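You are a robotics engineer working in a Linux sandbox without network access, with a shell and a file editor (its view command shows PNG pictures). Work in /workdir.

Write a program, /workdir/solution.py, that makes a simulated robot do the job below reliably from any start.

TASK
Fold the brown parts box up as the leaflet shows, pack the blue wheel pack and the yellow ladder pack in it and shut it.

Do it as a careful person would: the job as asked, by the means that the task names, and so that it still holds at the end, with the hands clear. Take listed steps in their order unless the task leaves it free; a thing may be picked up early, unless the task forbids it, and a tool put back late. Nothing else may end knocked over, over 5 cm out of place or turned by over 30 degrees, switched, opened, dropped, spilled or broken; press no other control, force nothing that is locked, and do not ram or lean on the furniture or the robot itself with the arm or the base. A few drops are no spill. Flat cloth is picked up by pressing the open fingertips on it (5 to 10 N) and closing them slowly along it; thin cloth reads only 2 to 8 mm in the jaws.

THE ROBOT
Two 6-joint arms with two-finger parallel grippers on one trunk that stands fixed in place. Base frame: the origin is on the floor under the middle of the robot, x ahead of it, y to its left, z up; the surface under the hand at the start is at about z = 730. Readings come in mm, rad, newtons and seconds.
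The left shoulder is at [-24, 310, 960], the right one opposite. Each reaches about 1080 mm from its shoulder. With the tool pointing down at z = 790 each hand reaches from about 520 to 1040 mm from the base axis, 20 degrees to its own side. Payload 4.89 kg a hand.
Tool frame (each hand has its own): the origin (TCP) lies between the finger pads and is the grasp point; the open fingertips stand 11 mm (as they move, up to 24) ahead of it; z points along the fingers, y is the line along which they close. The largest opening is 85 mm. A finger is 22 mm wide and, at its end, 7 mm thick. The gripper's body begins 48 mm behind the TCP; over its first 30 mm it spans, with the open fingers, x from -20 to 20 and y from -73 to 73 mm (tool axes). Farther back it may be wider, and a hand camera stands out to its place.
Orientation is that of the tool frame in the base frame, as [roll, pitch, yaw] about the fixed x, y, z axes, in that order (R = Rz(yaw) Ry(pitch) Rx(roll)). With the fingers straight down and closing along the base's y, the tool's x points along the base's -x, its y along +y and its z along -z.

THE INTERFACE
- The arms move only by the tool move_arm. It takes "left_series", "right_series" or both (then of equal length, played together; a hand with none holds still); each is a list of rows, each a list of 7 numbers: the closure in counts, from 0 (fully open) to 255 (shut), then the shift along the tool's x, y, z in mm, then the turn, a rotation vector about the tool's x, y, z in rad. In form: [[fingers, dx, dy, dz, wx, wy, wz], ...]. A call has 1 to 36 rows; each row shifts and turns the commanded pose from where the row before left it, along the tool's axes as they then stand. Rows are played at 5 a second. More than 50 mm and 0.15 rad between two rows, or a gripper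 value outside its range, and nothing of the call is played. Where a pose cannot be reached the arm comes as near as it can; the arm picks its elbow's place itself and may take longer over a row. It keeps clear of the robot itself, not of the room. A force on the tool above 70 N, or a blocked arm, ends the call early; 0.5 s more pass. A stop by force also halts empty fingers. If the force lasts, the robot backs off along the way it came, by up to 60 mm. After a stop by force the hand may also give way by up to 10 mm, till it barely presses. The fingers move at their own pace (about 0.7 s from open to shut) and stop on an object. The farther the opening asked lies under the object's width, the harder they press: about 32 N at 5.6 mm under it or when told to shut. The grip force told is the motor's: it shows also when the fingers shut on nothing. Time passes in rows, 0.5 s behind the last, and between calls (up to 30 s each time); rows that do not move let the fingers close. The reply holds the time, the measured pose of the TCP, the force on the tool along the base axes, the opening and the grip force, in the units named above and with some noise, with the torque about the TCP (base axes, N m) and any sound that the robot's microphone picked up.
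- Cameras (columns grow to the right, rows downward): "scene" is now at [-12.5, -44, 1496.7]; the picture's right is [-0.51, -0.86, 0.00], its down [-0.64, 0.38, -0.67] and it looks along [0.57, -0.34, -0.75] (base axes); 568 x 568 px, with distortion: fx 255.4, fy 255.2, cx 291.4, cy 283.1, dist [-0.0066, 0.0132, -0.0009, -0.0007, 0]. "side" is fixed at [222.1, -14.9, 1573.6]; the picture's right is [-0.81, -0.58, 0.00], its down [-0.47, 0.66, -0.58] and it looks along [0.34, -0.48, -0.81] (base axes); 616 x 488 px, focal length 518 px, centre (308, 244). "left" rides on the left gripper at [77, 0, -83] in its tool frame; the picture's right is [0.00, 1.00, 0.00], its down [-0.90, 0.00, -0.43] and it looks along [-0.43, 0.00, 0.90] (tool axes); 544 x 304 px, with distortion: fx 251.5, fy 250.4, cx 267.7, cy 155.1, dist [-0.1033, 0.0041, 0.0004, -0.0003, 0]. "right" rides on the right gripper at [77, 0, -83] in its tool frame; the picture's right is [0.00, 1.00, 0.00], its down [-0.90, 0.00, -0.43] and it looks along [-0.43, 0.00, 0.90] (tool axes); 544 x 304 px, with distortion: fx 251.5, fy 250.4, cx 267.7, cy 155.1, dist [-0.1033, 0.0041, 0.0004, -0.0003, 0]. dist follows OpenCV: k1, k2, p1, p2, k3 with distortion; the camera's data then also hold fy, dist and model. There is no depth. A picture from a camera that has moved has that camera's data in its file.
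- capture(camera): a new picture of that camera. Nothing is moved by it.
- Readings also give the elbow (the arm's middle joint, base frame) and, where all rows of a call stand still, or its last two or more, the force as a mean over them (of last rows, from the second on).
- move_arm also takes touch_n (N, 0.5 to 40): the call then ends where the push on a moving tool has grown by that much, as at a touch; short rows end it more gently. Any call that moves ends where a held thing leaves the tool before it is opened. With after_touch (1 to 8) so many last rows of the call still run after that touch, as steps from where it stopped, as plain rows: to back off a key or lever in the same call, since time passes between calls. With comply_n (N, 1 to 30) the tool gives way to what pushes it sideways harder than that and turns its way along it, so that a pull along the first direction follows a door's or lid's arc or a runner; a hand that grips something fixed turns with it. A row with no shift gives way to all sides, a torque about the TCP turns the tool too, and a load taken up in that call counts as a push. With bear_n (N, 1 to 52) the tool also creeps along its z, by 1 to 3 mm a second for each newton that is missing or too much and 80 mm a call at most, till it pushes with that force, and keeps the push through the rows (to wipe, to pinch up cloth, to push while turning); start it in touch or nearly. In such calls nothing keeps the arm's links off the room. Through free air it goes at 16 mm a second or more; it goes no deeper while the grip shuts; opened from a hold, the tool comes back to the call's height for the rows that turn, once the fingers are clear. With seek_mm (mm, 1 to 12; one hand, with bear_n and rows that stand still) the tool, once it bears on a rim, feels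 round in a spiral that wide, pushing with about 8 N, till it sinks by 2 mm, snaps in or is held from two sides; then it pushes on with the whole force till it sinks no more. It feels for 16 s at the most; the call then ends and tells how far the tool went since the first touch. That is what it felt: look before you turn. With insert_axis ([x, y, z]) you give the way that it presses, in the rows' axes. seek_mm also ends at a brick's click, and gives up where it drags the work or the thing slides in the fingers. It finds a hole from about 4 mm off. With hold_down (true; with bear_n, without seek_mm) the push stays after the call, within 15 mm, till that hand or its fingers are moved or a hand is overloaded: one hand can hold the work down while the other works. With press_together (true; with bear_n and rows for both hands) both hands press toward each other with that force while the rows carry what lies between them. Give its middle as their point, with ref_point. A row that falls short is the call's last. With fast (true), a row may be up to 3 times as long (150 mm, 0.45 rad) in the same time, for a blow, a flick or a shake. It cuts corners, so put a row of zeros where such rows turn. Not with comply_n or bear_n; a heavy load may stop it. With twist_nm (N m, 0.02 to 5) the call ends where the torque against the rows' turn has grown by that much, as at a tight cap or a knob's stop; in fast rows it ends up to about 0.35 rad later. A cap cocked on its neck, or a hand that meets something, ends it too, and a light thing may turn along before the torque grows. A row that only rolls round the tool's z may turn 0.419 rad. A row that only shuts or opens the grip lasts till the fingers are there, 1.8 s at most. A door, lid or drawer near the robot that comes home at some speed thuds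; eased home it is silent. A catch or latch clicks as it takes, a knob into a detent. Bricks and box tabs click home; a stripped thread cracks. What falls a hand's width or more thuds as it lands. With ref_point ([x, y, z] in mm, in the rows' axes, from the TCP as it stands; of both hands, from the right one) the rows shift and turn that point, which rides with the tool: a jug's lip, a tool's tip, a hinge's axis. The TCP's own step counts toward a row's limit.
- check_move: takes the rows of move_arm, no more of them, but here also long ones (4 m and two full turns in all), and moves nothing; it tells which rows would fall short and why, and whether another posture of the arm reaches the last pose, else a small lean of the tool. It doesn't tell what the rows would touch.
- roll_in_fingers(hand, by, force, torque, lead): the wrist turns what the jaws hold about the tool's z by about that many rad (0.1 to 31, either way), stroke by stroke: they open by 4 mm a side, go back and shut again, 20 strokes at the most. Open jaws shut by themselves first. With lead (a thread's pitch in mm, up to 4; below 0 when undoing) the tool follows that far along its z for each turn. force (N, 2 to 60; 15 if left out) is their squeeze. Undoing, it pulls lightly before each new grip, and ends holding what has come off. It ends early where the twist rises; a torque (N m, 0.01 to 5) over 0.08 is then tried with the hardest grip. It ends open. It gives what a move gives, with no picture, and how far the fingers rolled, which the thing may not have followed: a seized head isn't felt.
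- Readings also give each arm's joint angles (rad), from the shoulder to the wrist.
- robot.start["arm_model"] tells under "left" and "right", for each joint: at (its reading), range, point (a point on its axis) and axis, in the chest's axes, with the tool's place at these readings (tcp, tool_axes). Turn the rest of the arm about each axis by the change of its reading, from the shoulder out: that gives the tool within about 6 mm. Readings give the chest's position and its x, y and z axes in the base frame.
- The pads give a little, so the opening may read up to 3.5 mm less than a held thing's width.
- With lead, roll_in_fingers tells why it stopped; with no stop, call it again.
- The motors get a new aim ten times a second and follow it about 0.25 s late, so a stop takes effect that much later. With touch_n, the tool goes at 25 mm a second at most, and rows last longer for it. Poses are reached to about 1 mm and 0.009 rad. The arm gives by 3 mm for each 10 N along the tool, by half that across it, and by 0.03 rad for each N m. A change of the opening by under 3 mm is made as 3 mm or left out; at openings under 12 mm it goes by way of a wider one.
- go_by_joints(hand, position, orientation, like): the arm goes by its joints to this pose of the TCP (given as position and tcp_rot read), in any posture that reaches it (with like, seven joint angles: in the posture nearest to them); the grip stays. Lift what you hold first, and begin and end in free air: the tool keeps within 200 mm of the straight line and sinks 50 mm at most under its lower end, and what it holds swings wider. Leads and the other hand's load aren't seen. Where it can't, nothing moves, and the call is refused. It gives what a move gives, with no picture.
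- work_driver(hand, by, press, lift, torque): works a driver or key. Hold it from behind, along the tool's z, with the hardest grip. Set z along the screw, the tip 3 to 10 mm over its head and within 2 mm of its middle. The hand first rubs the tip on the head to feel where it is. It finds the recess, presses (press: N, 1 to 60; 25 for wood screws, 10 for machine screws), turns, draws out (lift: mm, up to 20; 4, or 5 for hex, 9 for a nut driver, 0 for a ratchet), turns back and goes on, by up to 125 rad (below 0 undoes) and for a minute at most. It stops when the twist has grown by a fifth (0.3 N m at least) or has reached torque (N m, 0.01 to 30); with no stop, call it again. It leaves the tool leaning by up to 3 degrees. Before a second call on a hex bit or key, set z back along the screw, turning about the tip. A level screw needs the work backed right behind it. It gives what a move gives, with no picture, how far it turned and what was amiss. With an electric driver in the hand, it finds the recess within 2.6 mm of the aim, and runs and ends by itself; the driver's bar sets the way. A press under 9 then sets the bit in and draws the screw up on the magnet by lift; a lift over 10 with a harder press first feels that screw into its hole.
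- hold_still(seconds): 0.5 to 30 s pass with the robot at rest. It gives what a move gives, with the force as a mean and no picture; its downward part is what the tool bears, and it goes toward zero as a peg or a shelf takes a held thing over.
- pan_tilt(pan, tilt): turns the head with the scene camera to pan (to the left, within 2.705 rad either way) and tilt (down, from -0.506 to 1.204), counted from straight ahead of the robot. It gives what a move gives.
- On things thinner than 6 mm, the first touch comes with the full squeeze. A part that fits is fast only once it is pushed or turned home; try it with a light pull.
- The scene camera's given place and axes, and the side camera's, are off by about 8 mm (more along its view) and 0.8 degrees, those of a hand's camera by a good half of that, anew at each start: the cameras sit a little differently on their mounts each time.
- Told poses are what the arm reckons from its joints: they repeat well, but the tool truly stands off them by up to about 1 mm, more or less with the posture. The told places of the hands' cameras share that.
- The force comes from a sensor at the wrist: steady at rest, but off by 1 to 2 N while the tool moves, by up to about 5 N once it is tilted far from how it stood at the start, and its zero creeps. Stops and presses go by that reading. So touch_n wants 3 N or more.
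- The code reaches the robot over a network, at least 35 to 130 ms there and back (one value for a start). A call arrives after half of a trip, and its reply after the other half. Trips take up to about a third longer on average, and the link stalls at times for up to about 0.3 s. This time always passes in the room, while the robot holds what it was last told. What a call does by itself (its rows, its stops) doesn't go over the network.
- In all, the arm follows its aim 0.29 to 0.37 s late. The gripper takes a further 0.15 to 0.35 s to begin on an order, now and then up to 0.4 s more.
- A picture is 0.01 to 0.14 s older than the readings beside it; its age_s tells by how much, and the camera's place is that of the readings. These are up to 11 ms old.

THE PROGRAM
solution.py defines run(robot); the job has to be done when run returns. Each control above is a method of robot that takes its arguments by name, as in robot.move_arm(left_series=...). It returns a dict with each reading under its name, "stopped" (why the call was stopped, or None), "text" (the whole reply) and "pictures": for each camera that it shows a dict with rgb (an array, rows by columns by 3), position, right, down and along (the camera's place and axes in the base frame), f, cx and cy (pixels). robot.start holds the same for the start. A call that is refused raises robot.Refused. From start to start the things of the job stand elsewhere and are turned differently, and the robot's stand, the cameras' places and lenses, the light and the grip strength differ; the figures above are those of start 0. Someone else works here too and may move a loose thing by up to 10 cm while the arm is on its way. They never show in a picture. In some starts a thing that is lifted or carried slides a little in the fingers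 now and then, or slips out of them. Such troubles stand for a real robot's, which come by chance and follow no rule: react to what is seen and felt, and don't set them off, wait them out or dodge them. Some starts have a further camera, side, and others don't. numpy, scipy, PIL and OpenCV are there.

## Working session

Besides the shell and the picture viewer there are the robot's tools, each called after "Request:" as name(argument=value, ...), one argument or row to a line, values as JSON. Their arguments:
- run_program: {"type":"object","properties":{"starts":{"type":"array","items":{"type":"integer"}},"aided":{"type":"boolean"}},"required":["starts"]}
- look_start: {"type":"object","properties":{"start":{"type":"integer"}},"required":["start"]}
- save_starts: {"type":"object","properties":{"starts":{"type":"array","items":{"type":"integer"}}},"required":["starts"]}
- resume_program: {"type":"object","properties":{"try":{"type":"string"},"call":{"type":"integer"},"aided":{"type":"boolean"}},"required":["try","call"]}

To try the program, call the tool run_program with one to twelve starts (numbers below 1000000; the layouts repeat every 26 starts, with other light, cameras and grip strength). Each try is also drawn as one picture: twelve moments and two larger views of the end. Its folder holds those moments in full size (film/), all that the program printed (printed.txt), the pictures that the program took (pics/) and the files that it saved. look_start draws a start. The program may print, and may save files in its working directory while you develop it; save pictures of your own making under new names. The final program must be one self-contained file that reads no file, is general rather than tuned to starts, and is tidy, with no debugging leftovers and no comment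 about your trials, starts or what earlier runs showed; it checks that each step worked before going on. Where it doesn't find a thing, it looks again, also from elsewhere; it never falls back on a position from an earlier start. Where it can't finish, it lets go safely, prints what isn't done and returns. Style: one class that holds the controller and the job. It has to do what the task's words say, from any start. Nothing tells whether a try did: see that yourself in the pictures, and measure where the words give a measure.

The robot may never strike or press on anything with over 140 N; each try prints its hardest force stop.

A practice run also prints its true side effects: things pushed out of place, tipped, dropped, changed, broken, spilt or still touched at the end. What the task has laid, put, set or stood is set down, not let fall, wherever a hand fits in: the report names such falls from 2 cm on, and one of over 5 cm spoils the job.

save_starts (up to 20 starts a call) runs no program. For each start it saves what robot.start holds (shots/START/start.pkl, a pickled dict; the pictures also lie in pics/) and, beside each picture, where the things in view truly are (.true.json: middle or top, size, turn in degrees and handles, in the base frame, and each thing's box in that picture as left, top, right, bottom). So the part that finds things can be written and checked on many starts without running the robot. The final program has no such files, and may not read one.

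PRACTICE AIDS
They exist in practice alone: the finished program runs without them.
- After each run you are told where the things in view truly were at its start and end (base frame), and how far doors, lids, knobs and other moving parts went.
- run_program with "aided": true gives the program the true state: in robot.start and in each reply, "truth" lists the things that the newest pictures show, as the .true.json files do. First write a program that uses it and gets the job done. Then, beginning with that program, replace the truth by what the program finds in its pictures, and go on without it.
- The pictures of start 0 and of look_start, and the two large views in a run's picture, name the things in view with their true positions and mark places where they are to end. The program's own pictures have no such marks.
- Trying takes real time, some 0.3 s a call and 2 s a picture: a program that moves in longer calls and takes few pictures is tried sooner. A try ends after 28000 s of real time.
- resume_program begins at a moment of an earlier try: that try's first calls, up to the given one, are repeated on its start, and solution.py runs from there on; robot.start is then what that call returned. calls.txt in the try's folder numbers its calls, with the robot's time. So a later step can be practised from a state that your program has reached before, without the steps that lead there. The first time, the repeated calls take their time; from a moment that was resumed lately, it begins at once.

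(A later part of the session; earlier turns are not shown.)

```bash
            thing = max([thing] + [{**thing, key: angle} for angle in range(-40, 141, 10)], key=overlap)
        best = overlap(thing)
        for _ in range(8):
            before = best
            for key in steps if size <= 2 else ("x", "y", "yaw"):
                for sign in (1, -1):
                    trial = {**thing, key: thing[key] + sign * size * steps[key]}
                    if (score := overlap(trial)) > best:
                        thing, best = trial, score
                        break
            if best == before:
                break
    edges = [points[abs(outside(points, h)) < 5] for (_, points), h in zip(clues, hulls(thing))]
    result = least_squares(misfit, np.zeros(len(steps)), loss="cauchy", f_scale=0.7, xtol=1e-3, ftol=1e-4, max_nfev=20)
    thing, votes = moved(result.x), covered(moved(result.x))
    return {**thing, "seen": int((abs(result.fun[:-len(steps)]) < 1.5).sum()), "clash": (votes < 0).sum() / (1 + len(votes))}


def from_above(view, colour, z):
    """Where a colour shows on a level plane, on GRID."""
    pixels = project(view, np.dstack([GRID, np.full(GRID.shape[:2], z)])).astype(np.float32)
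    return cv2.remap(view[colour].astype(np.float32), pixels[..., 0], pixels[..., 1], cv2.INTER_LINEAR)


def cells(points):
    index = np.round((np.asarray(points)[..., :2] - GRID[0, 0]) / CELL).astype(int)
    return index[..., 1].clip(0, GRID.shape[0] - 1), index[..., 0].clip(0, GRID.shape[1] - 1)


def best_match(votes, shape, thing, turns):
    """Where on GRID, and how turned, a flat thing has most votes on it and fewest round it."""
    n, best = int(abs(np.vstack(shape({**thing, "x": 0, "y": 0, "yaw": 0}))[:, :2]).max() / CELL) + 8, (-np.inf, thing)
    votes = cv2.copyMakeBorder(votes.astype(np.float32), n, n, n, n, cv2.BORDER_CONSTANT)
    for yaw in turns:
        solids = shape({**thing, "x": 0, "y": 0, "yaw": yaw})
        mask = drawn([cv2.convexHull((s[:, :2] / CELL + n).astype(np.float32))[:, 0] for s in solids], (2 * n + 1,) * 2)
        score = cv2.matchTemplate(votes, (2.0 * mask - grown(mask, 9)).astype(np.float32), cv2.TM_CCORR) / mask.sum()
        at = np.unravel_index(score.argmax(), score.shape)
        if score[at] > best[0]:
            best = score[at], {**thing, "x": GRID[at][0], "y": GRID[at][1], "yaw": yaw}
    return best


def clearance(mask):
    return CELL * cv2.distanceTransform(mask.astype(np.uint8), cv2.DIST_L2, 5)


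BOX_STEPS = {"x": 2, "y": 2, "yaw": 1}
PACK_STEPS = {"x": 1.5, "y": 1.5, "z": 1.5, "yaw": 1.5, "pitch": 1.5}


class Job:
    """The controller of both arms, and the job."""

    def __init__(self, robot):
        self.robot = robot
        self.state = robot.start
        self.aim = {hand: (*self.measured(hand), 85.0) for hand in HANDS}
        self.pressing = set()
        self.mounts = {camera: np.zeros(6) for camera in (*HANDS, "scene")}
        self.box = {"x": 0.0, "y": 0.0, "z": TABLE_Z, "yaw": 0.0, **dict.fromkeys(PANELS, 0.0)}
        self.packs = {colour: None for colour in PACKS}
        self.packed = []
        self.table = self.from_edge = self.from_things = self.work_place = None

    # ------------------------------------------------------------ moving

    def measured(self, hand):
        return (np.array(self.state[hand + "_position"], float),
                Rotation.from_euler("xyz", self.state[hand + "_tcp_rot"]).as_matrix())

    def play(self, paths, step=35.0, turn=0.12, rest=0, **options):
        """Takes each hand through its poses. False if a touch that was asked for ended the move."""
        paths = {hand: path if isinstance(path, list) else [path] for hand, path in paths.items()}
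        track = {hand: [self.aim[hand]] for hand in paths}
        for i in range(max(map(len, paths.values()))):
            legs = {hand: (track[hand][-1], path[min(i, len(path) - 1)]) for hand, path in paths.items()}
            n = max(int(max(np.linalg.norm(b[0] - a[0]) / step, np.linalg.norm(spin(a[1], b[1])) / turn) - 1e-6) + 1
                    for a, b in legs.values())
            for hand, (a, b) in legs.items():
                track[hand] += [between(a, b, (k + 1) / n) for k in range(n)]
        track = {hand: poses[1:] + poses[-1:] * rest for hand, poses in track.items()}
        while rows := min(36, *map(len, track.values())):
            series = {hand + "_series": [row(a, b) for a, b in zip([self.aim[hand]] + poses, poses[:rows])]
                      for hand, poses in track.items()}
            self.state = self.robot.move_arm(**series, **options)
            stopped = self.state["stopped"] or ""
            short = any("out of reach" in key for key in self.state)
            at = re.search(r"row (\d+)", stopped)
            done = int(np.clip(int(at.group(1)), 1, rows)) if at else rows
            for hand, poses in track.items():
                goal = poses[done - 1]
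                self.aim[hand] = (*self.measured(hand), goal[2]) if stopped or short or "bear_n" in options else goal
                if short and np.linalg.norm(self.aim[hand][0] - goal[0]) > 12:
                    raise RuntimeError(f"the {hand} hand can't reach")
            if stopped and "held thing" not in stopped:
                if "touch_n" in options:
                    return False
                raise RuntimeError(stopped)
            if stopped and done < rows:
                return self.play({hand: poses[done:] for hand, poses in track.items()}, step, turn, **options)
            track = {hand: poses[done:] for hand, poses in track.items()}
        return True

    def shifted(self, hand, shift):
        position, axes, opening = self.aim[hand]
        return position + shift, axes, opening

    def grip(self, hand, opening):
        self.play({hand: raised(self.aim[hand], 0, opening)}, rest=4)
        return self.state[hand + "_width"]

    def touch(self, hand, shift, newtons=3.0, step=1.5):
        """Moves by up to `shift`; True if something was met on the way."""
        start, along = self.aim[hand], unit(shift)
        if self.play({hand: self.shifted(hand, shift)}, step=step, touch_n=newtons):
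            return False
        self.aim[hand] = start[0] + along * (along @ (self.measured(hand)[0] - start[0])), start[1], start[2]
        return True

    def press(self, hand, newtons):
        """Presses straight down, and keeps it up while the other hand works."""
        self.pressing.add(hand)
        self.play({hand: self.aim[hand]}, rest=8, bear_n=newtons, hold_down=True,
                  insert_axis=[float(v) for v in self.aim[hand][1].T @ -Z])

    def ease_off(self, hand):
        """Ends a press. The arm's aim lies under the hand until it is free."""
        if hand in self.pressing:
            self.pressing.discard(hand)
            self.play({hand: self.shifted(hand, 20 * Z)}, step=4, rest=2)
            self.aim[hand] = (*self.measured(hand), self.aim[hand][2])

    def travel(self, hand, goal, over=None):
        """Goes up, across at `over` above the table, and gently down. The wrist rolls the way that its range allows."""
        self.ease_off(hand)
        if np.linalg.norm(self.measured(hand)[0] - self.aim[hand][0]) > 1.5:
            self.aim[hand] = (*self.measured(hand), self.aim[hand][2])
        start = self.aim[hand]
        top = np.vstack(box_shape(self.box))[:, 2].max() + 45 if over is None else self.box["z"] + over
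        a, b = (vec(*pose[0][:2], max(pose[0][2], top + 24)) for pose in (start, goal))
        roll, goal_roll = wrist_roll(hand, start), wrist_roll(hand, goal)
        path = [(a, start[1], start[2])]
        n = int(1 + max(abs(goal_roll - roll) / 24, np.linalg.norm(goal[1][:, 2] - start[1][:, 2]) / 0.4))
        for t in np.arange(1, n + 1) / n:
            position, along = a + t * (b - a), unit(start[1][:, 2] + t * (goal[1][:, 2] - start[1][:, 2]))
            camera = rot(along, roll + t * (goal_roll - roll)) @ -wrist(hand, position, along)[0]
            path.append((position, np.c_[camera, np.cross(along, camera), along], goal[2]))
        path += [raised(goal, up) for up in (40, 22, 10, 3) if goal[0][2] + up < b[2]] + [goal]
        self.play({hand: path}, step=45, turn=0.145)

    def stand_aside(self, hand):
        camera = bearing(ARM_BASE[hand] - vec(480, -480 * SIDE[hand], 0))
        self.travel(hand, tip_pose(vec(480, -480 * SIDE[hand], 1000), tool_axes(camera), self.aim[hand][2]))

    # ------------------------------------------------------------ poses at the box

    def world(self, point):
        return place_of(self.box) + rot(Z, self.box["yaw"]) @ np.asarray(point, float)

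    def local(self, point):
        return rot(Z, -self.box["yaw"]) @ (point - place_of(self.box))

    def pose(self, point, camera, lean=0.0, toward=0.0, opening=0.0, at=(0.0, 0.0)):
        yaw = self.box["yaw"]
        return tip_pose(self.world(point), tool_axes(camera + yaw, lean, toward + yaw), opening, at)

    def turned(self, pose, point, axis, angle):
        turn, centre = rot(rot(Z, self.box["yaw"]) @ axis, angle), self.world(point)
        return centre + turn @ (pose[0] - centre), turn @ pose[1], pose[2]

    def hold(self, hand, point, toward, newtons):
        """Pins the box down with one hand, leant out of the other's way."""
        self.travel(hand, self.pose(vec(*point) + 9 * Z, toward, 30, toward))
        self.press(hand, newtons)

    def stand_by(self, hand):
        """Goes to the hand's own side of the box, from where its camera sees all of it."""
        self.travel(hand, view_pose(self.world((0, 40, 0)), self.box["yaw"] + 90 - 90 * SIDE[hand], 25, 400))

    # ------------------------------------------------------------ seeing

    def view(self, camera):
        self.state = {**self.state, **self.robot.capture(camera=camera)}
        return remounted(read_picture(self.state["pictures"][camera]), self.mounts[camera])

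    def peer(self, hand, point, distance):
        """A picture of a point from the arm's own side, leaning as much as the reach needs."""
        camera = bearing(ARM_BASE[hand] - point)
        poses = [view_pose(point, camera, lean, distance, 85.0) for lean in (0, 10, 20, 30, 40)]
        self.travel(hand, next((pose for pose in poses if spare_reach(hand, pose) > 10), poses[-1]))
        return self.view(hand)

    def nearer_hand(self, *points):
        return min(HANDS, key=lambda hand: max(abs(np.hypot(*(p - ARM_BASE[hand])[:2]) - 600) for p in points))

    def look(self, expected=None, hands=HANDS):
        """Measures the box anew, and the angles of the panels named, which may be other than expected."""
        expected = expected or {}
        loose = [name for name in PANELS if name in expected]
        self.box.update(expected)
        for attempt in range(3):
            for hand in hands:
                self.stand_by(hand)
            views = [self.view(hand) for hand in hands]
            box = fit(box_shape, self.box, views, {**BOX_STEPS, **dict.fromkeys(loose, 4)}, loose)
            if box["seen"] < 120 * len(hands) or box["clash"] > 0.08:
                box = fit(box_shape, self.box, [self.view("scene")], BOX_STEPS)
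                if box["seen"] > 60:
                    self.box = box
                continue
            moved, self.box = np.linalg.norm(place_of(box) - place_of(self.box)), box
            if moved < 25 or attempt == 2:
                return
        raise RuntimeError("the box isn't to be seen as it should be")

    def find_blank(self, views):
        votes = sum(from_above(v, "card", TABLE_Z + CARD) - from_above(v, "table", TABLE_Z) for v in views)
        score, box = best_match(votes.clip(-1, 1), box_shape, self.box, range(0, 360, 6))
        if score > 0.75:
            self.box = box
        return score > 0.75

    def sight_pack(self, colour, views):
        pack = {"colour": colour, "z": self.box["z"] + 17, "pitch": 0.0}
        top = pack["z"] + PACKS[colour][2] / 2
        votes = sum(from_above(v, colour, top) - 0.3 * from_above(v, "table", top) for v in views)
        score, pack = best_match(votes.clip(0, 1) * grown(self.table, 9), pack_shape, pack, range(0, 180, 10))
        return pack if score > 0.2 else None

    def survey(self):
        """Finds the blank and the packs, and maps the table and what stands on it."""
        views = [read_picture(self.state["pictures"][camera]) for camera in self.mounts if camera in self.state["pictures"]]
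        pan, tilt = self.state["head pan, tilt"]
        for turn in (0.0, 0.5, -0.5, None):
            if self.find_blank(views):
                break
            if turn is None:
                raise RuntimeError("the blank isn't to be seen")
            for hand in HANDS:
                self.stand_aside(hand)
            self.robot.pan_tilt(pan=pan + turn, tilt=tilt)
            views = [self.view(camera) for camera in self.mounts]
        hand = self.nearer_hand(place_of(self.box))
        self.stand_aside(OTHER[hand])
        self.see_blank(hand)
        views += [self.view(camera) for camera in self.mounts]
        for view in views:
            box = fit(box_shape, self.box, [view], BOX_STEPS)
            if box["seen"] > 100 and np.linalg.norm(place_of(self.box) - place_of(box)) < 50:
                view["position"] = view["position"] + place_of(self.box) - place_of(box)
        green = largest(shrunk(sum(from_above(view, "table", TABLE_Z) for view in views) > 0.6, 3))
        blank = drawn([cv2.convexHull(((s[:, :2] - GRID[0, 0]) / CELL).astype(np.float32))[:, 0] for s in box_shape(self.box)],
                      green.shape)
        self.table = filled(green)
        things = shrunk(self.table & ~grown(green, 3) & ~grown(blank, 5), 5)
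        self.from_edge, self.from_things = clearance(self.table), clearance(~grown(things, 5))
        self.packs = {colour: self.sight_pack(colour, views) for colour in PACKS}
        self.work_place = self.choose_work_place()

    def see_blank(self, hand):
        for _ in range(3):
            view = self.peer(hand, self.world((0, 45, 0)), 430)
            box = fit(box_shape, self.box, [view], BOX_STEPS)
            if box["seen"] > 250 and box["clash"] < 0.04:
                self.box = box
                return
            self.find_blank([view, self.view("scene")])
        raise RuntimeError("the blank isn't to be seen")

    def calibrate(self):
        """Finds how the hands' cameras sit on their mounts, from views of the flat blank from all sides."""
        shots = []
        for hand in HANDS:
            self.stand_aside(OTHER[hand])
            own = 90 - 90 * SIDE[hand]
            for camera, lean, distance, y in ((180 - own, 0, 330, 45), (270, 5, 400, 45), (own, 0, 230, 0), (own, 25, 400, 40)):
                self.travel(hand, view_pose(self.world((0, y, 0)), self.box["yaw"] + camera, lean, distance))
                view = self.view(hand)
                solids = box_shape(fit(box_shape, self.box, [view], {**BOX_STEPS, "z": 2}))
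                points = evidence(view, self.box, solids)[1]
                shots.append((hand, view, points[abs(outside(points, outlines(view, solids))) < 3]))
        spread = np.r_[20, 20, 1, 5, [4, 4, 4, 0.5, 0.5, 0.5] * 2]

        def unpack(change):
            change = change * spread
            box = {**self.box, **{key: self.box[key] + c for key, c in zip(("x", "y", "z", "yaw"), change)}}
            return box, dict(zip(HANDS, change[4:].reshape(2, 6)))

        def misfit(change):
            box, mounts = unpack(change)
            solids = box_shape(box)
            return np.concatenate([outside(points, outlines(remounted(view, mounts[hand]), solids))
                                   for hand, view, points in shots] + [3 * change])

        result = least_squares(misfit, np.zeros(len(spread)), loss="soft_l1", f_scale=0.7, max_nfev=40)
        if (abs(result.fun) < 1.5).mean() < 0.8:
            raise RuntimeError("the views of the blank don't agree")
        self.box, mounts = unpack(result.x)
        for hand in HANDS:
            self.mounts[hand] += mounts[hand]

    # ------------------------------------------------------------ laying the blank out

    def choose_work_place(self):
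        """Where both hands reach all round the blank, with table under it and room behind it."""
        outline = vec((-85, -154, 0), (85, -154, 0), (-135, -113, 0), (135, -113, 0), (-135, 200, 0), (135, 200, 0), (0, 265, 0))
        best = -np.inf, None
        for x, y, turn in np.ndindex(20, 36, 5):
            place = vec(480 + 12 * x, -160 + 12 * y, TABLE_Z)
            yaw = np.mean([bearing(place - ARM_BASE[hand]) for hand in HANDS]) - 90 + 6 * (turn - 2)
            points = place + outline @ rot(Z, yaw).T
            reach = min(np.min(925 - np.hypot(*(place + rot(Z, yaw) @ vec(120 * k, 175, 0) - ARM_BASE[hand])[:2]))
                        for hand, k in SIDE.items())
            margins = vec(reach, self.from_edge[cells(points)].min(), self.from_things[cells(points)].min() - 60,
                          np.hypot(*place[:2]) - 520, 60 - abs(turn - 2) * 12)
            score = -np.exp(-margins / 20).sum()
            if score > best[0]:
                best = score, {"x": place[0], "y": place[1], "z": TABLE_Z, "yaw": yaw}
        return best[1]

    def turning_place(self, middle, goal):
        """A spot near the goal where the blank, with this middle, can spin without brushing anything."""
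        spots = goal + 15 * vec(*[(x - 12, y - 12, 0) for x, y in np.ndindex(25, 25)])
        cost = (10 * np.maximum(250 - self.from_things[cells(spots)], 0) + 10 * np.maximum(150 - self.from_edge[cells(spots)], 0)
                + np.linalg.norm(spots - goal, axis=1) + 0.3 * np.linalg.norm(spots - middle, axis=1))
        return spots[cost.argmin()]

    def drag(self, hand, shift, turn):
        """Slides the blank under the open fingertips. It turns only while it slides, so they also circle."""
        laps = np.ceil(abs(turn) / 50) if abs(turn) > 4 else 0
        start, n = self.world((0, 40, CARD)) - 0.12 * shift, int(max(16 * laps, np.linalg.norm(shift) / 15)) + 1

        def at(t, up):
            camera = bearing(ARM_BASE[hand] - start - shift / 2) + turn * (t - 0.5)
            return tip_pose(start + t * shift + 25 * (heading(360 * laps * t) - X) + up * Z, tool_axes(camera), 85.0)

        self.travel(hand, at(0, 10))
        if not self.touch(hand, -16 * Z):
            raise RuntimeError("the blank isn't under the fingers")
        down = self.aim[hand][0][2] - at(0, 0)[0][2] - 5
        self.play({hand: at(0, down)}, step=2)
        self.play({hand: [at(t, down) for t in np.arange(1, n + 1) / n]}, rest=2)
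        self.play({hand: self.shifted(hand, 14 * Z)}, step=4)

    def lay_out(self):
        """Brings the blank to the work place. It follows the fingers only in part, so each stroke is measured."""
        goal = place_of(self.work_place) + 40 * heading(self.work_place["yaw"] + 90)
        hand = self.nearer_hand(self.world((0, 40, 0)), goal)
        spin_at = self.turning_place(self.world((0, 40, 0)), goal)
        self.stand_aside(OTHER[hand])
        for _ in range(14):
            middle, turn = self.world((0, 40, 0)), wrap(self.work_place["yaw"] - self.box["yaw"])
            shift = (goal if abs(turn) < 25 else spin_at) - middle
            if np.linalg.norm(shift) < 10 and abs(turn) < 4:
                return
            if abs(turn) >= 25 and np.linalg.norm(shift) > 45:
                turn = 0.0
            shift, turn = shift * min(1, 180 / (np.linalg.norm(shift) + 1e-6)), np.clip(turn, -130, 130)
            self.drag(hand, shift / 0.8, turn / 0.45)
            middle, self.box["yaw"] = middle + shift, self.box["yaw"] + turn
            self.box["x"], self.box["y"], _ = middle - 40 * heading(self.box["yaw"] + 90)
            self.see_blank(hand)
        if np.linalg.norm(shift) > 30 or abs(turn) > 12:
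            raise RuntimeError("the blank doesn't slide")

    # ------------------------------------------------------------ folding

    def until(self, done, action, expected, hands=HANDS, tries=3):
        """Does a step, and again while the pictures show that it hasn't worked."""
        for _ in range(tries):
            try:
                action()
            except RuntimeError as trouble:
                print("Interrupted:", trouble)
                self.draw_back(hands)
            self.look(expected, hands)
            if done():
                return
        raise RuntimeError("it doesn't stay as it is folded")

    def draw_back(self, hands):
        for hand in hands:
            self.ease_off(hand)
            if 0 < self.state[hand + "_width"] - self.aim[hand][2] and self.state[hand + "_width"] > 1.5:
                self.grip(hand, min(85.0, self.state[hand + "_width"] + 20))
            self.play({hand: self.shifted(hand, -30 * self.aim[hand][1][:, 2])}, step=8)

    def lift_edge(self, hand, panel, crease, out, length):
        """Feels for a flat panel's edge and pushes on it, along an arc, till the panel stands at 60 degrees.

        Gives the function that puts the finger at a distance from the crease and a height.
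        """
        along, crease = heading(out), vec(*crease, 0)
        camera = 270 if out != 90 else 90 - 90 * SIDE[hand]
        face = (0, -7 * np.sign(heading(camera - 90) @ along))

        def finger(distance, height, lean=0.0):
            return self.pose(crease + distance * along + (height + 7 * np.sin(np.radians(lean))) * Z, camera, lean, out, at=face)

        self.travel(hand, finger(length + 8, 7))
        self.touch(hand, -11 * Z)
        met = self.touch(hand, rot(Z, self.box["yaw"]) @ along * -16, 9, 1)
        position, axes, _ = self.aim[hand]
        felt = self.local(position + axes @ vec(*face, tip_depth(0))) - crease
        if self.box[panel] < 8:
            if not met or abs(felt @ along - length) > 6:
                raise RuntimeError(f"the {panel}'s edge isn't where it was seen")
            crease = crease + (felt @ along - length + 1) * along
        crease = crease + np.clip(felt[2], -2, 2) * Z

        def arc(angle, radius, lean=0.0):
            c, s, _ = heading(angle)
            return finger(radius * c + CARD / 2 * s, radius * s, lean)

        self.play({hand: [arc(angle, length - 7.5) for angle in range(0, 61, 5)]}, step=4)
        return finger, arc

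    def fold_side(self, hand):
        """Card springs half way back, so the side is folded almost flat onto the floor."""
        k, side = SIDE[hand], f"{hand} side"

        def fold():
            self.hold(OTHER[hand], (-20 * k, 0, CARD), 90 + 90 * k, 40)
            _, arc = self.lift_edge(hand, side, (81.5 * k, 0), 90 - 90 * k, 43.5)
            self.play({hand: [arc(angle, 33) for angle in range(70, 141, 10)]}, step=6)
            self.play({hand: [self.pose((x * k, 0, z), 270) for x, z in ((57, 17), (55, 9), (55, 3))]}, step=2, rest=3)
            self.play({hand: [arc(angle, 33) for angle in range(140, 59, -20)]}, step=10)
            self.stand_by(hand)

        self.until(lambda: self.box[side] > 78, fold, {side: 90, f"{hand} front ear": -40, f"{hand} back ear": -40})

    def fold_ear(self, hand, end):
        """Walks the shut fingers round the side's end, so that they sweep the ear in."""
        k, e, ear = SIDE[hand], 1 if end == "back" else -1, f"{hand} {end} ear"

        def peg(angle):
            return self.pose(vec(81.5 * k, 58.3 * e, 5) + 36 * heading(90 * e + k * e * angle), 270)

        def fold():
            if end == "front":
                self.hold(OTHER[hand], (-25 * k, 35, CARD), 90 + 30 * k, 35)
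            else:
                self.hold(OTHER[hand], (-30 * k, -53, 53), 270 - 30 * k, 25)
            self.travel(hand, peg(-72))
            self.play({hand: [peg(angle) for angle in np.linspace(-66, 122, 24)]}, step=6, rest=2)
            self.play({hand: [peg(angle) for angle in np.linspace(110, 45, 7)]}, step=8)
            self.stand_by(hand)

        self.until(lambda: self.box[ear] > 60, fold, {ear: 77, f"{hand} side": self.box[f"{hand} side"]})

    def crease_front(self):
        """Tips the box forward by a side wall: the table bends the front wall up enough to get a finger under it."""
        hand, k = "left", -1

        def pinch(tip, opening):
            pose = raised(self.pose((81.5 * k, -35, 11), 270), 0, opening)
            return self.turned(self.turned(pose, (81.5 * k, -35, 25), X, -15), (0, -61.5, CARD / 2), X, tip)

        def fold():
            self.travel(hand, pinch(0, 30))
            if self.grip(hand, 0) < 1:
                raise RuntimeError("the side wall isn't between the fingers")
            self.play({hand: [pinch(tip, 0) for tip in np.linspace(0, 51, 11)]}, rest=2)
            self.play({hand: [pinch(tip, 0) for tip in np.linspace(51, 0, 10)]}, rest=2)
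            self.grip(hand, 30)
            self.play({hand: self.shifted(hand, 50 * Z)})

        self.until(lambda: self.box["front wall"] > 13, fold, {"front wall": 20})

    def on_inner_wall(self, hand, angles, lean, radius, deeper=0.0):
        """The finger on the inner wall's outer face, for these angles of front wall, wall top and inner wall."""
        front, top, inner = 180 - np.cumsum(angles)
        point = (vec(0, -61.5, CARD / 2) + 43.1 * rising(front) + 6.8 * rising(top) + radius * rising(inner)
                 + (CARD / 2 - deeper) * rising(inner + 90))
        point = point + 7 * np.sign(inner - lean) * (rising(inner) - rising(lean))
        return self.pose(point, 90 - 90 * SIDE[hand], lean, 270)

    def fold_front(self):
        """Raises the front wall, rolls it over the ears and presses the inner wall's tabs home against the other hand."""
        hand, backer = "right", "left"

        def finger(front, top, inner, lean, radius=27, deeper=0):
            return self.on_inner_wall(hand, (front, top, inner), lean, radius, deeper)

        def backstop(y):
            return self.pose((0, y, 40), 270, 45, 270, at=(-9, 0))

        def fold():
            self.hold(backer, (-35, 35, CARD), 140, 35)
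            self.travel(hand, self.pose((0, -175, 8), 0, 35, 270))
            self.play({hand: [self.pose((0, -140, 14), 0, 35, 270)] + [finger(a, 3, 3, 35) for a in range(40, 71, 10)]}, step=6)
            self.play({hand: [finger(*q) for q in ((85, 5, 5, 30), (92, 15, 12, 30), (92, 35, 12, 25), (92, 55, 12, 15),
                                                   (92, 70, 12, 10), (90, 85, 12, 0))]}, step=4, turn=0.06)
            self.ease_off(backer)
            self.travel(backer, self.pose((-220, -20, 100), 270, 30, 180), over=60)
            self.play({hand: finger(91, 80, 20, -10, 36)}, step=3, turn=0.06)
            self.travel(backer, self.pose((-160, -150, 70), 270, 40, 270), over=60)
            self.travel(backer, backstop(-90), over=40)
            self.play({backer: backstop(-62)}, step=4)
            self.play({hand: [finger(*q, 36) for q in ((91, 88, 45, -20), (91, 89, 60, -28), (91, 86, 72, -30),
                                                       (91, 84, 85, -30), (91, 84, 95, -30))]}, step=3, turn=0.06, rest=2)
            for deeper in (3, 6, 9, 12):
                self.play({hand: finger(91, 84, 95, -30, 36, deeper), backer: backstop(-61 + deeper)}, step=2, rest=3)
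                if "click" in self.state["text"]:
                    break
            self.play({hand: finger(90, 90, 90, -30, deeper=-15), backer: backstop(-85)}, step=3)
            self.travel(backer, self.pose((-160, -150, 100), 270, 30, 270))
            self.box.update({"wall top": 80, "inner wall": 100})
            self.box.update({f"{side} {panel}": 90 for side in HANDS for panel in ("side", "front ear")})

        self.until(lambda: abs(self.box["front wall"] - 90) < 12, fold, {"front wall": 90})

    def by_side_wall(self, hand, tip, opening):
        """The fingers round a side wall of the box, as it is tipped back onto its back wall."""
        pose = raised(self.pose((81.5 * SIDE[hand], 15, 12), 270, 40, 270), 0, opening)
        return self.turned(pose, (0, 61.5, CARD / 2), X, -tip)

    def fold_back(self):
        """Pins the lid and tips the box back over it, which folds the back wall up. The lid stays pinned."""
        hand = "left"

        def fold():
            if "right" not in self.pressing:
                self.hold("right", (20, 150, CARD), 0, 35)
            tip = self.box["floor"]
            self.travel(hand, self.by_side_wall(hand, tip, 30))
            if self.grip(hand, 0) < 1:
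                raise RuntimeError("the side wall isn't between the fingers")
            self.play({hand: [self.by_side_wall(hand, a, 0) for a in np.linspace(tip, 90, 16)]}, rest=2)
            self.play({hand: [self.by_side_wall(hand, a, 0) for a in np.linspace(90, 40, 9)]}, rest=2)
            self.box["floor"] = 32
            self.grip(hand, 30)
            self.play({hand: self.shifted(hand, 90 * Z)})

        self.until(lambda: self.box["floor"] > 20, fold, {"floor": 32}, [hand])

    def fold_wing(self, hand):
        k, wing = SIDE[hand], f"{hand} wing"

        def fold():
            finger, arc = self.lift_edge(hand, wing, (77.5 * k, 175), 90 - 90 * k, 34.5)
            self.play({hand: [arc(angle, 25, (angle - 60) / 8) for angle in range(70, 141, 10)]}, step=6)
            self.play({hand: [finger(-17, 10, 10), finger(-17, 0, 10)]}, step=2, rest=3)
            self.play({hand: [arc(angle, 25, 10) for angle in range(140, 59, -20)]}, step=10)

        self.until(lambda: self.box[wing] > 78, fold, {wing: 88}, [hand])

    def fold_flap(self):
        """The flap is folded only part of the way: its spring against the front wall is what keeps the lid shut."""
        hand = "left"

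        def fold():
            _, arc = self.lift_edge(hand, "flap", (-30, 217.6), 90, 35.4)
            self.play({hand: [arc(angle, 26) for angle in np.linspace(70, 115, 6)]}, step=6, rest=2)
            self.play({hand: [arc(angle, 26) for angle in np.linspace(115, 40, 4)]}, step=10)

        self.until(lambda: self.box["flap"] > 35, fold, {"flap": 55}, [hand])

    def fold_lid_edges(self):
        self.fold_wing("left")
        self.fold_flap()
        self.hold("left", (-20, 150, CARD), 180, 40)
        self.stand_by("right")
        self.fold_wing("right")

    def stand_up(self):
        """Takes the tipped box by a side wall, lets the lid go and sets the box back on its floor."""
        hand, tip = "right", self.box["floor"]
        self.travel(hand, self.by_side_wall(hand, tip + 4, 30))
        self.grip(hand, 0)
        self.stand_by(OTHER[hand])
        self.play({hand: [self.by_side_wall(hand, a, 0) for a in np.linspace(tip + 4, 1, 10)]}, rest=2)
        self.grip(hand, 30)
        self.play({hand: self.shifted(hand, 70 * Z)})
        self.box["floor"] = 0.0
        self.look({"back wall": tip, "lid": 0})

    # ------------------------------------------------------------ packing

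    def see_pack(self, pack, view):
        """The pack as one close picture shows it, or None."""
        pack = fit(pack_shape, pack, [view], PACK_STEPS)
        expected = len(border(drawn(outlines(view, pack_shape(pack)), view["lit"].shape), np.ones_like(view["lit"])))
        return pack if pack["seen"] > max(80, 0.4 * expected) and pack["clash"] < 0.25 else None

    def spots_to_search(self, colour):
        """Where to look for a pack: where it last was, where the head sees it, then all over the table."""
        if self.packs[colour]:
            yield place_of(self.packs[colour]), 250
        for hand in HANDS:
            self.stand_by(hand)
        if pack := self.sight_pack(colour, [self.view(camera) for camera in self.mounts]):
            yield place_of(pack), 300
        spots = [vec(*spot, TABLE_Z) for spot in GRID[::45, ::45][(self.from_edge > 80)[::45, ::45]]]
        for spot in sorted(spots, key=lambda p: np.linalg.norm(p - place_of(self.box))):
            if min(np.hypot(*(spot - ARM_BASE[hand])[:2]) for hand in HANDS) < 1000:
                yield spot, 480

    def take_turn(self, point):
        """The hand that is to work at a point; the other one makes room."""
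        hand = "right" if self.local(point)[0] > -110 else "left"
        self.stand_by(OTHER[hand])
        return hand

    def find_pack(self, colour):
        for spot, distance in self.spots_to_search(colour):
            for _ in range(3):
                view = self.peer(self.take_turn(spot), spot, distance)
                pack = self.sight_pack(colour, [view])
                if not pack:
                    break
                if np.linalg.norm((place_of(pack) - spot)[:2]) < 50 and distance <= 300 and (seen := self.see_pack(pack, view)):
                    self.packs[colour] = seen
                    return seen
                spot, distance = place_of(pack), 230 if distance == 300 else 300
        raise RuntimeError(f"the {colour} pack isn't to be seen")

    def grasp_pose(self, hand, pack):
        """Across the pack's width, leant along it no more than the reach needs; None if that is out of reach."""
        width, pitch = PACKS[pack["colour"]][1], pack["pitch"] if abs(pack["pitch"]) > 8 else 0.0
        axes = pack_axes({**pack, "pitch": pitch})
        for lean in range(0, 36, 5):
            poses = [tip_pose(place_of(pack), axes @ tool_axes(camera, lean, camera), width) for camera in (0, 180)]
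            pose = min(poses, key=lambda p: (p[1][:, 0] @ (place_of(pack) - ARM_BASE[hand])))
            if reachable(hand, pose) and reachable(hand, raised(pose, 80)):
                return pose
        return None

    def pull_nearer(self, hand, pack):
        """Hooks the leant fingers behind a pack that lies too far off, and draws it in till it can be grasped."""
        length, width, height = PACKS[pack["colour"]]
        home = ARM_BASE[hand] - place_of(pack)
        way = max(range(0, 360, 90), key=lambda a: heading(pack["yaw"] + a) @ home)
        half, way = (width if way % 180 else length) / 2, pack["yaw"] + way

        def pulled(by):
            x, y, _ = place_of(pack) + by * heading(way)
            return {**pack, "x": x, "y": y}

        def hook(by, lean):
            camera = min((way + 90, way - 90), key=lambda a: -heading(a) @ home)
            axes = rot(heading(bearing(home) + 90), lean) @ tool_axes(camera)
            behind = half + 12 / np.cos(np.radians(lean)) + height / 2 * np.tan(np.radians(lean))
            return tip_pose(place_of(pack) + (by - behind) * heading(way) + 2 * Z, axes)

        distance = next((by for by in range(10, 90, 5) if self.grasp_pose(hand, pulled(by - 8))), 90)
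        lean = next((a for a in range(20, 56, 5) if spare_reach(hand, raised(hook(-10, a), 50)) > 0), 55)
        self.travel(hand, hook(-10, lean), over=65)
        self.play({hand: hook(distance, lean)}, step=5, touch_n=15)
        self.play({hand: hook(distance - 8, lean)}, step=5)
        self.packs[pack["colour"]] = pulled(distance)

    def pick_up(self, hand, pack):
        """Checks from just above that the pack still lies there, and takes it. False if it isn't in the fingers."""
        width, pose = PACKS[pack["colour"]][1], self.grasp_pose(hand, pack)
        opening = width + (9 if self.in_box(pack) else 22)
        self.travel(hand, raised(pose, 60, 85.0))
        seen = self.see_pack(pack, self.view(hand))
        if not seen or np.linalg.norm((place_of(seen) - place_of(pack))[:2]) > 12 or not (pose := self.grasp_pose(hand, seen)):
            return False
        self.packs[pack["colour"]] = seen
        self.play({hand: [raised(pose, 45, opening), raised(pose, 18, opening)]}, step=10, rest=2)
        if self.touch(hand, -18 * Z, 5, 3):
            if self.aim[hand][0][2] > pose[0][2] + 5:
                return False
            self.play({hand: self.shifted(hand, 2 * Z)})
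        if abs(self.grip(hand, width - 7) - width) > 4.5:
            self.grip(hand, opening)
            return False
        self.play({hand: self.shifted(hand, 14 * Z)}, step=4)
        return True

    def set_down(self, hand, depth):
        """Lowers what the hand holds till it rests, and lets it go."""
        self.touch(hand, -depth * Z, 4, 2)
        self.grip(hand, self.state[hand + "_width"] + 8)
        self.play({hand: self.shifted(hand, 45 * Z)}, step=8)

    def put_in(self, hand, colour, y):
        """Carries the held pack low over the box, sees how it sits in the fingers, and sets it down at y."""
        _, width, height = PACKS[colour]
        own, pack = 90 - 90 * SIDE[hand], self.packs[colour]
        position, axes, opening = self.aim[hand]
        offset = axes.T @ (place_of(pack) + 14 * Z - position)
        if pack_axes(pack)[:, 0] @ axes[:, 0] < 0:
            pack = {**pack, "yaw": pack["yaw"] + 180, "pitch": -pack["pitch"]}
        held = axes.T @ pack_axes({**pack, "pitch": pack["pitch"] if abs(pack["pitch"]) > 8 else 0.0})
        goal = self.world((0, y, CARD + height / 2))
        axes = rot(Z, self.box["yaw"] + own) @ held.T
        self.travel(hand, (goal + 54 * Z - axes @ offset, axes, opening), over=62)
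        x, y, z = goal + 54 * Z
        self.packs[colour] = pack = {**pack, "x": x, "y": y, "z": z, "yaw": self.box["yaw"] + own, "pitch": 0.0}
        if self.state[hand + "_width"] < width - 5:
            return
        seen = self.see_pack(pack, self.view(hand)) or pack
        level = rot(Z, pack["yaw"]) @ rot(Y, -seen["pitch"] if abs(seen["pitch"]) > 4 else 0.0) @ rot(Z, -pack["yaw"])
        position = goal + level @ (self.aim[hand][0] - place_of(seen))
        self.play({hand: [(position + up * Z, level @ axes, opening) for up in (54, 30, 10)]}, step=8)
        self.set_down(hand, 18)
        self.packs[colour] = {**pack, "z": goal[2]}

    def in_box(self, pack):
        x, y, _ = self.local(place_of(pack))
        return abs(x) < 80 and abs(y) < 60

    def push_forward(self, hand, pack, by):
        """Pushes a pack toward the front wall with both fingers' narrow sides, which also squares it."""
        _, width, height = PACKS[pack["colour"]]
        x, y, _ = self.local(place_of(pack))

        def behind(gap):
            return self.pose((x, y + width / 2 + gap + 4.4, CARD + height - 9.5), 270, 25, 270, 24, at=(11, 0))

        skew = abs(np.sin(np.radians(pack["yaw"] - self.box["yaw"])))
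        self.travel(hand, raised(behind(4 + 20 * skew), 20))
        self.touch(hand, -20 * Z, 4, 3)
        self.play({hand: behind(-by)}, step=3, touch_n=8)
        self.play({hand: behind(4 - by)}, step=3)

    def stow(self, colour):
        """Gets one pack to lie on the box's floor, behind any that is in already."""
        length, width, height = PACKS[colour]
        front = -39 + sum(PACKS[packed][1] + 1 for packed in self.packed)
        for _ in range(10):
            pack = self.find_pack(colour)
            hand = self.take_turn(place_of(pack))
            corners = np.array([self.local(corner) for corner in pack_shape(pack)[0]])
            lying = self.in_box(pack) and abs(corners[:, 0]).max() < 70 and corners[:, 2].max() < CARD + height + 9
            skew = abs(wrap(2 * (pack["yaw"] - self.box["yaw"]))) / 2
            behind = self.local(place_of(pack))[1] - width / 2 - front
            if lying and skew < 15 and corners[:, 1].min() > -47 and behind < 3.5:
                self.packed.append(colour)
                return
            try:
                if lying and skew < 15 and behind > 0:
                    self.push_forward(hand, pack, behind)
                elif not self.grasp_pose(hand, pack):
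                    self.pull_nearer(hand, pack)
                    continue
                elif self.pick_up(hand, pack):
                    self.put_in(hand, colour, max(-22, front + 14) + width / 2)
                else:
                    continue
            except RuntimeError as trouble:
                print("Interrupted:", trouble)
                self.let_go()
            self.look()
        raise RuntimeError(f"the {colour} pack doesn't get into the box")

    def pack_both(self):
        def distance(colour):
            return np.linalg.norm(place_of(self.packs[colour]) - ARM_BASE["right"]) if self.packs[colour] else np.inf

        for colour in sorted(PACKS, key=distance):
            self.stow(colour)

    # ------------------------------------------------------------ shutting

    def shut_lid(self):
        """One hand pushes the lid over, while the other keeps the box from sliding and then steers the flap in."""
        hand, guide = "left", "right"
        hinge = vec(0, 61.5, 44.9)

        def pusher(wall, lid, radius=86, clear=0):
            angle, top = wall + lid, vec(0, 61.5, CARD / 2) + 43.4 * rising(wall)
            if angle <= 90:
                point = top + 114 * rising(angle) + vec(0, 10 + clear, -np.interp(angle, (30, 90), (18, 28)))
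            else:
                point = top + radius * rising(angle) + CARD / 2 * rising(angle - 90) + vec(0, 6, -1)
            return self.pose(point, 180)

        def straddle(lid, opening=57, lean=None, radius=50):
            point = hinge + radius * rising(90 + lid) + CARD / 2 * rising(lid)
            lean = np.degrees(np.arccos((63 - point[1]) / opening)) if lean is None else lean
            return self.pose(point + opening / 2 * rising(-lean), 180, lean, 90, opening)

        def backstop(y, z, lean=45):
            return self.pose((0, y, z), 270, lean, 270, at=(-11, 0))

        def on_flap(lid, flap, clear=0):
            point = hinge + 112.7 * rising(90 + lid) + 23 * rising(90 + lid + flap) + (CARD / 2 + clear) * rising(lid + flap)
            return backstop(point[1], max(point[2], 55), 28)

        def shut():
            self.travel(guide, self.pose((0, -61, 56), 270, 45, 270, at=(11, 0)))
            self.touch(guide, -20 * Z)
            self.press(guide, 25)
            self.travel(hand, pusher(30, 0, clear=25))
            self.play({hand: [pusher(*q) for q in ((30, 0), (45, 0), (60, 0), (75, 0), (90, 0), (90, 10), (90, 20), (90, 30),
                                                   (90, 40, 80), (90, 50, 65))]}, step=6)
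            self.ease_off(guide)
            self.play({guide: [backstop(-69, 62), backstop(-69, 38), backstop(-63.5, 38)]}, step=5)
            self.play({hand: [pusher(90, 60, 55), pusher(90, 70, 50)]}, step=4, rest=1)
            self.play({hand: [straddle(70, opening, 10, 46) for opening in (0, 15, 25, 35, 45, 57)]}, step=3, rest=2)
            self.play({hand: [straddle(70, 57, 20, 46), straddle(70)]}, step=3, turn=0.06)
            self.play({guide: [backstop(-100, 38), backstop(-100, 85, 35), on_flap(70, 55, 12)]}, step=10)
            self.play({guide: [on_flap(70, flap) for flap in (55, 70, 85, 95, 105, 112)]}, step=3, rest=2)
            self.play({hand: [straddle(78), straddle(84)], guide: [on_flap(76, 110), on_flap(82, 100)]}, step=1.5, rest=2)
            self.play({guide: self.shifted(guide, rot(Z, self.box["yaw"]) @ vec(0, -35, 8))}, step=5)
            self.play({hand: [straddle(90), straddle(95)]}, step=2, rest=3)
            self.play({hand: self.shifted(hand, rot(Z, self.box["yaw"]) @ vec(0, 3, 25))}, step=3)
            self.travel(guide, self.pose((160, -150, 100), 270, 30, 270), over=60)

        self.until(lambda: self.box["back wall"] + self.box["lid"] > 174, shut, {"back wall": 88, "lid": 93, "flap": 86})

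    # ------------------------------------------------------------ the whole job

    def let_go(self):
        """Sets down what a hand holds, and draws both hands back."""
        for hand in HANDS:
            if self.state[hand + "_width"] > self.aim[hand][2] + 3 and self.aim[hand][2] > 20:
                self.set_down(hand, 150)
        self.draw_back(HANDS)

    def steps(self):
        return [("find the blank", self.survey),
                ("lay the blank within reach", self.lay_out),
                ("measure the blank", self.calibrate),
                ("fold the left side up", lambda: self.fold_side("left")),
                ("fold the right side up", lambda: self.fold_side("right")),
                ("fold the right front ear in", lambda: self.fold_ear("right", "front")),
                ("fold the left front ear in", lambda: self.fold_ear("left", "front")),
                ("crease the front wall", self.crease_front),
                ("roll the front wall over", self.fold_front),
                ("fold the right back ear in", lambda: self.fold_ear("right", "back")),
                ("fold the left back ear in", lambda: self.fold_ear("left", "back")),
                ("fold the back wall up", self.fold_back),
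                ("fold the lid's wings and flap", self.fold_lid_edges),
                ("stand the box up", self.stand_up),
                ("pack both packs", self.pack_both),
                ("shut the lid", self.shut_lid)]

    def run(self):
        steps = self.steps()
        for i, (name, step) in enumerate(steps):
            try:
                step()
            except (RuntimeError, self.robot.Refused) as trouble:
                print(f"Stopped, as {trouble}. Not done:", ", ".join(name for name, _ in steps[i:]))
                try:
                    self.let_go()
                except (RuntimeError, self.robot.Refused) as trouble:
                    print("Couldn't draw the hands back:", trouble)
                return
        print("The box is folded, packed and shut.")


def run(robot):
    Job(robot).run()
E
cat > dry.py <<'E'
import sys,clear,job as J,numpy as np
from job import *
class Fake:
    Refused=ValueError
    def __init__(s):
        s.start={'stopped':None,'text':''}; s.log=[]; s.pose={h:tip_pose(vec(480,-480*SIDE[h],1000),tool_axes(180),85.) for h in HANDS}; s.fill(s.start)
    def fill(s,d):
        for h in HANDS: d[h+'_position']=s.pose[h][0]; d[h+'_tcp_rot']=Rotation.from_matrix(s.pose[h][1]).as_euler('xyz'); d[h+'_width']=max(s.pose[h][2],3) if s.pinch else s.pose[h][2]
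        return d
    pinch=False
    def move_arm(s,**k):
        ser={h:k[h+'_series'] for h in HANDS if h+'_series' in k}; f=sys._getframe(2); names=[]
        while f and len(names)<3: names.append(f'{f.f_code.co_name}:{f.f_lineno}'); f=f.f_back
        for i in range(len(next(iter(ser.values())))):
            for h,R in ser.items():
                r=R[i]; p,a,o=s.pose[h]; assert np.linalg.norm(r[1:4])<=50 and np.linalg.norm(r[4:])<=.15
                s.pose[h]=(p+a@r[1:4],a@Rotation.from_rotvec(r[4:]).as_matrix(),max(0,85.2-.3365*r[0]))
            s.log.append((s.tag,' '.join(names),dict(s.pose),list(ser)))
        return s.fill({'stopped':None,'text':''})
class Dry(Job):
    def grip(s,h,o): s.robot.pinch=True; w=super().grip(h,o); s.robot.pinch=False; return w
    def touch(s,h,shift,newtons=3,step=1.5): s.play({h:s.shifted(h,unit(shift)*(8 if newtons==9 else 7))}); return True
    def press(s,h,n): s.play({h:s.shifted(h,-9*Z)}); s.pressing.add(h)
    def ease_off(s,h):
        if h in s.pressing: s.pressing.discard(h); s.play({h:s.shifted(h,9*Z)})
    def look(s,expected=None,hands=HANDS):
        s.box.update(expected or {})
        for h in hands: s.stand_by(h)
    def calibrate(s):
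        for hand in HANDS:
            s.stand_aside(OTHER[hand]); own = 90 - 90 * SIDE[hand]
            for camera, lean, distance, y in ((180 - own, 0, 330, 45), (270, 5, 400, 45), (own, 0, 230, 0), (own, 25, 400, 40)):
                s.travel(hand, view_pose(s.world((0, y, 0)), s.box["yaw"] + camera, lean, distance))
    def pack_both(s): pass
def dry(x,y,yaw):
    r=Fake(); j=Dry(r); j.box.update(x=x,y=y,yaw=yaw)
    for n,st in j.steps()[2:]: r.tag=n; st()
    return r.log,j
if __name__=='__main__':
    log,j=dry(*map(float,sys.argv[1:4])); out={}
    for tag,names,P,moved in log:
        d=out.setdefault(tag,{})
        def m(k,v,extra=''):
            if k not in d or v<d[k][0]: d[k]=(v,names+extra)
        for h in moved: m('reach'+h[0],spare_reach(h,P[h])); m('roll',175-abs(wrist_roll(h,P[h]))); m('low',clear.low(P[h])); m('near',np.hypot(*(P[h][0]-242*P[h][1][:,2])[:2]))
        if np.linalg.norm(P['left'][0]-P['right'][0])<420: m('gap',clear.gap(P['left'],P['right']))
    for t,d in out.items(): print(t[5:25].ljust(20),*[f'{k} {v:.0f}'+(f' [{n}]' if v<(15 if k[:4]!='reac' else 25) else '') for k,(v,n) in sorted(d.items())])
    print(len(log),'rows')
E
time python3 dry.py 615 151 -80
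```

```text
re the blank         gap 184 low 163 near 590 reachl 210 reachr 40 roll 60
the left side up     gap 9 [fold:725 until:671 fold_side:729] low 35 near 639 reachl 305 reachr 154 roll 82
the right side up    gap 9 [fold:725 until:671 fold_side:729] low 35 near 632 reachl 305 reachr 153 roll 82
the right front ear  gap 46 low 35 near 539 reachl 194 reachr 154 roll 33
the left front ear i gap 46 low 35 near 551 reachl 305 reachr 21 [travel:448 hold:472 fold:740] roll 37
e the front wall     gap 161 low 45 near 439 reachl 300 reachr 154 roll 82
the front wall over  gap -6 [fold:802 until:671 fold_front:810] low 26 near 307 reachl 244 reachr 14 [travel:448 stand_by:477 look:28] roll 49
the right back ear i gap 34 low 53 near 484 reachl 305 reachr 71 roll 82
the left back ear in gap 34 low 53 near 467 reachl 248 reachr 154 roll 82
the back wall up     gap 36 low 21 near 492 reachl 57 reachr 58 roll 82
the lid's wings and  gap 15 [fold:853 until:671 fold_flap:856] low 35 near 705 reachl 59 reachr 8 [travel:448 lift_edge:699 fold:840] roll 82
 the box up          gap 70 low 25 near 481 reachl 220 reachr 134 roll 82
the lid              gap 34 low 27 near 339 reachl 74 reachr 154 roll 82
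1694 rows
real	0m3.309s
user	0m3.176s
sys	0m0.108s
```

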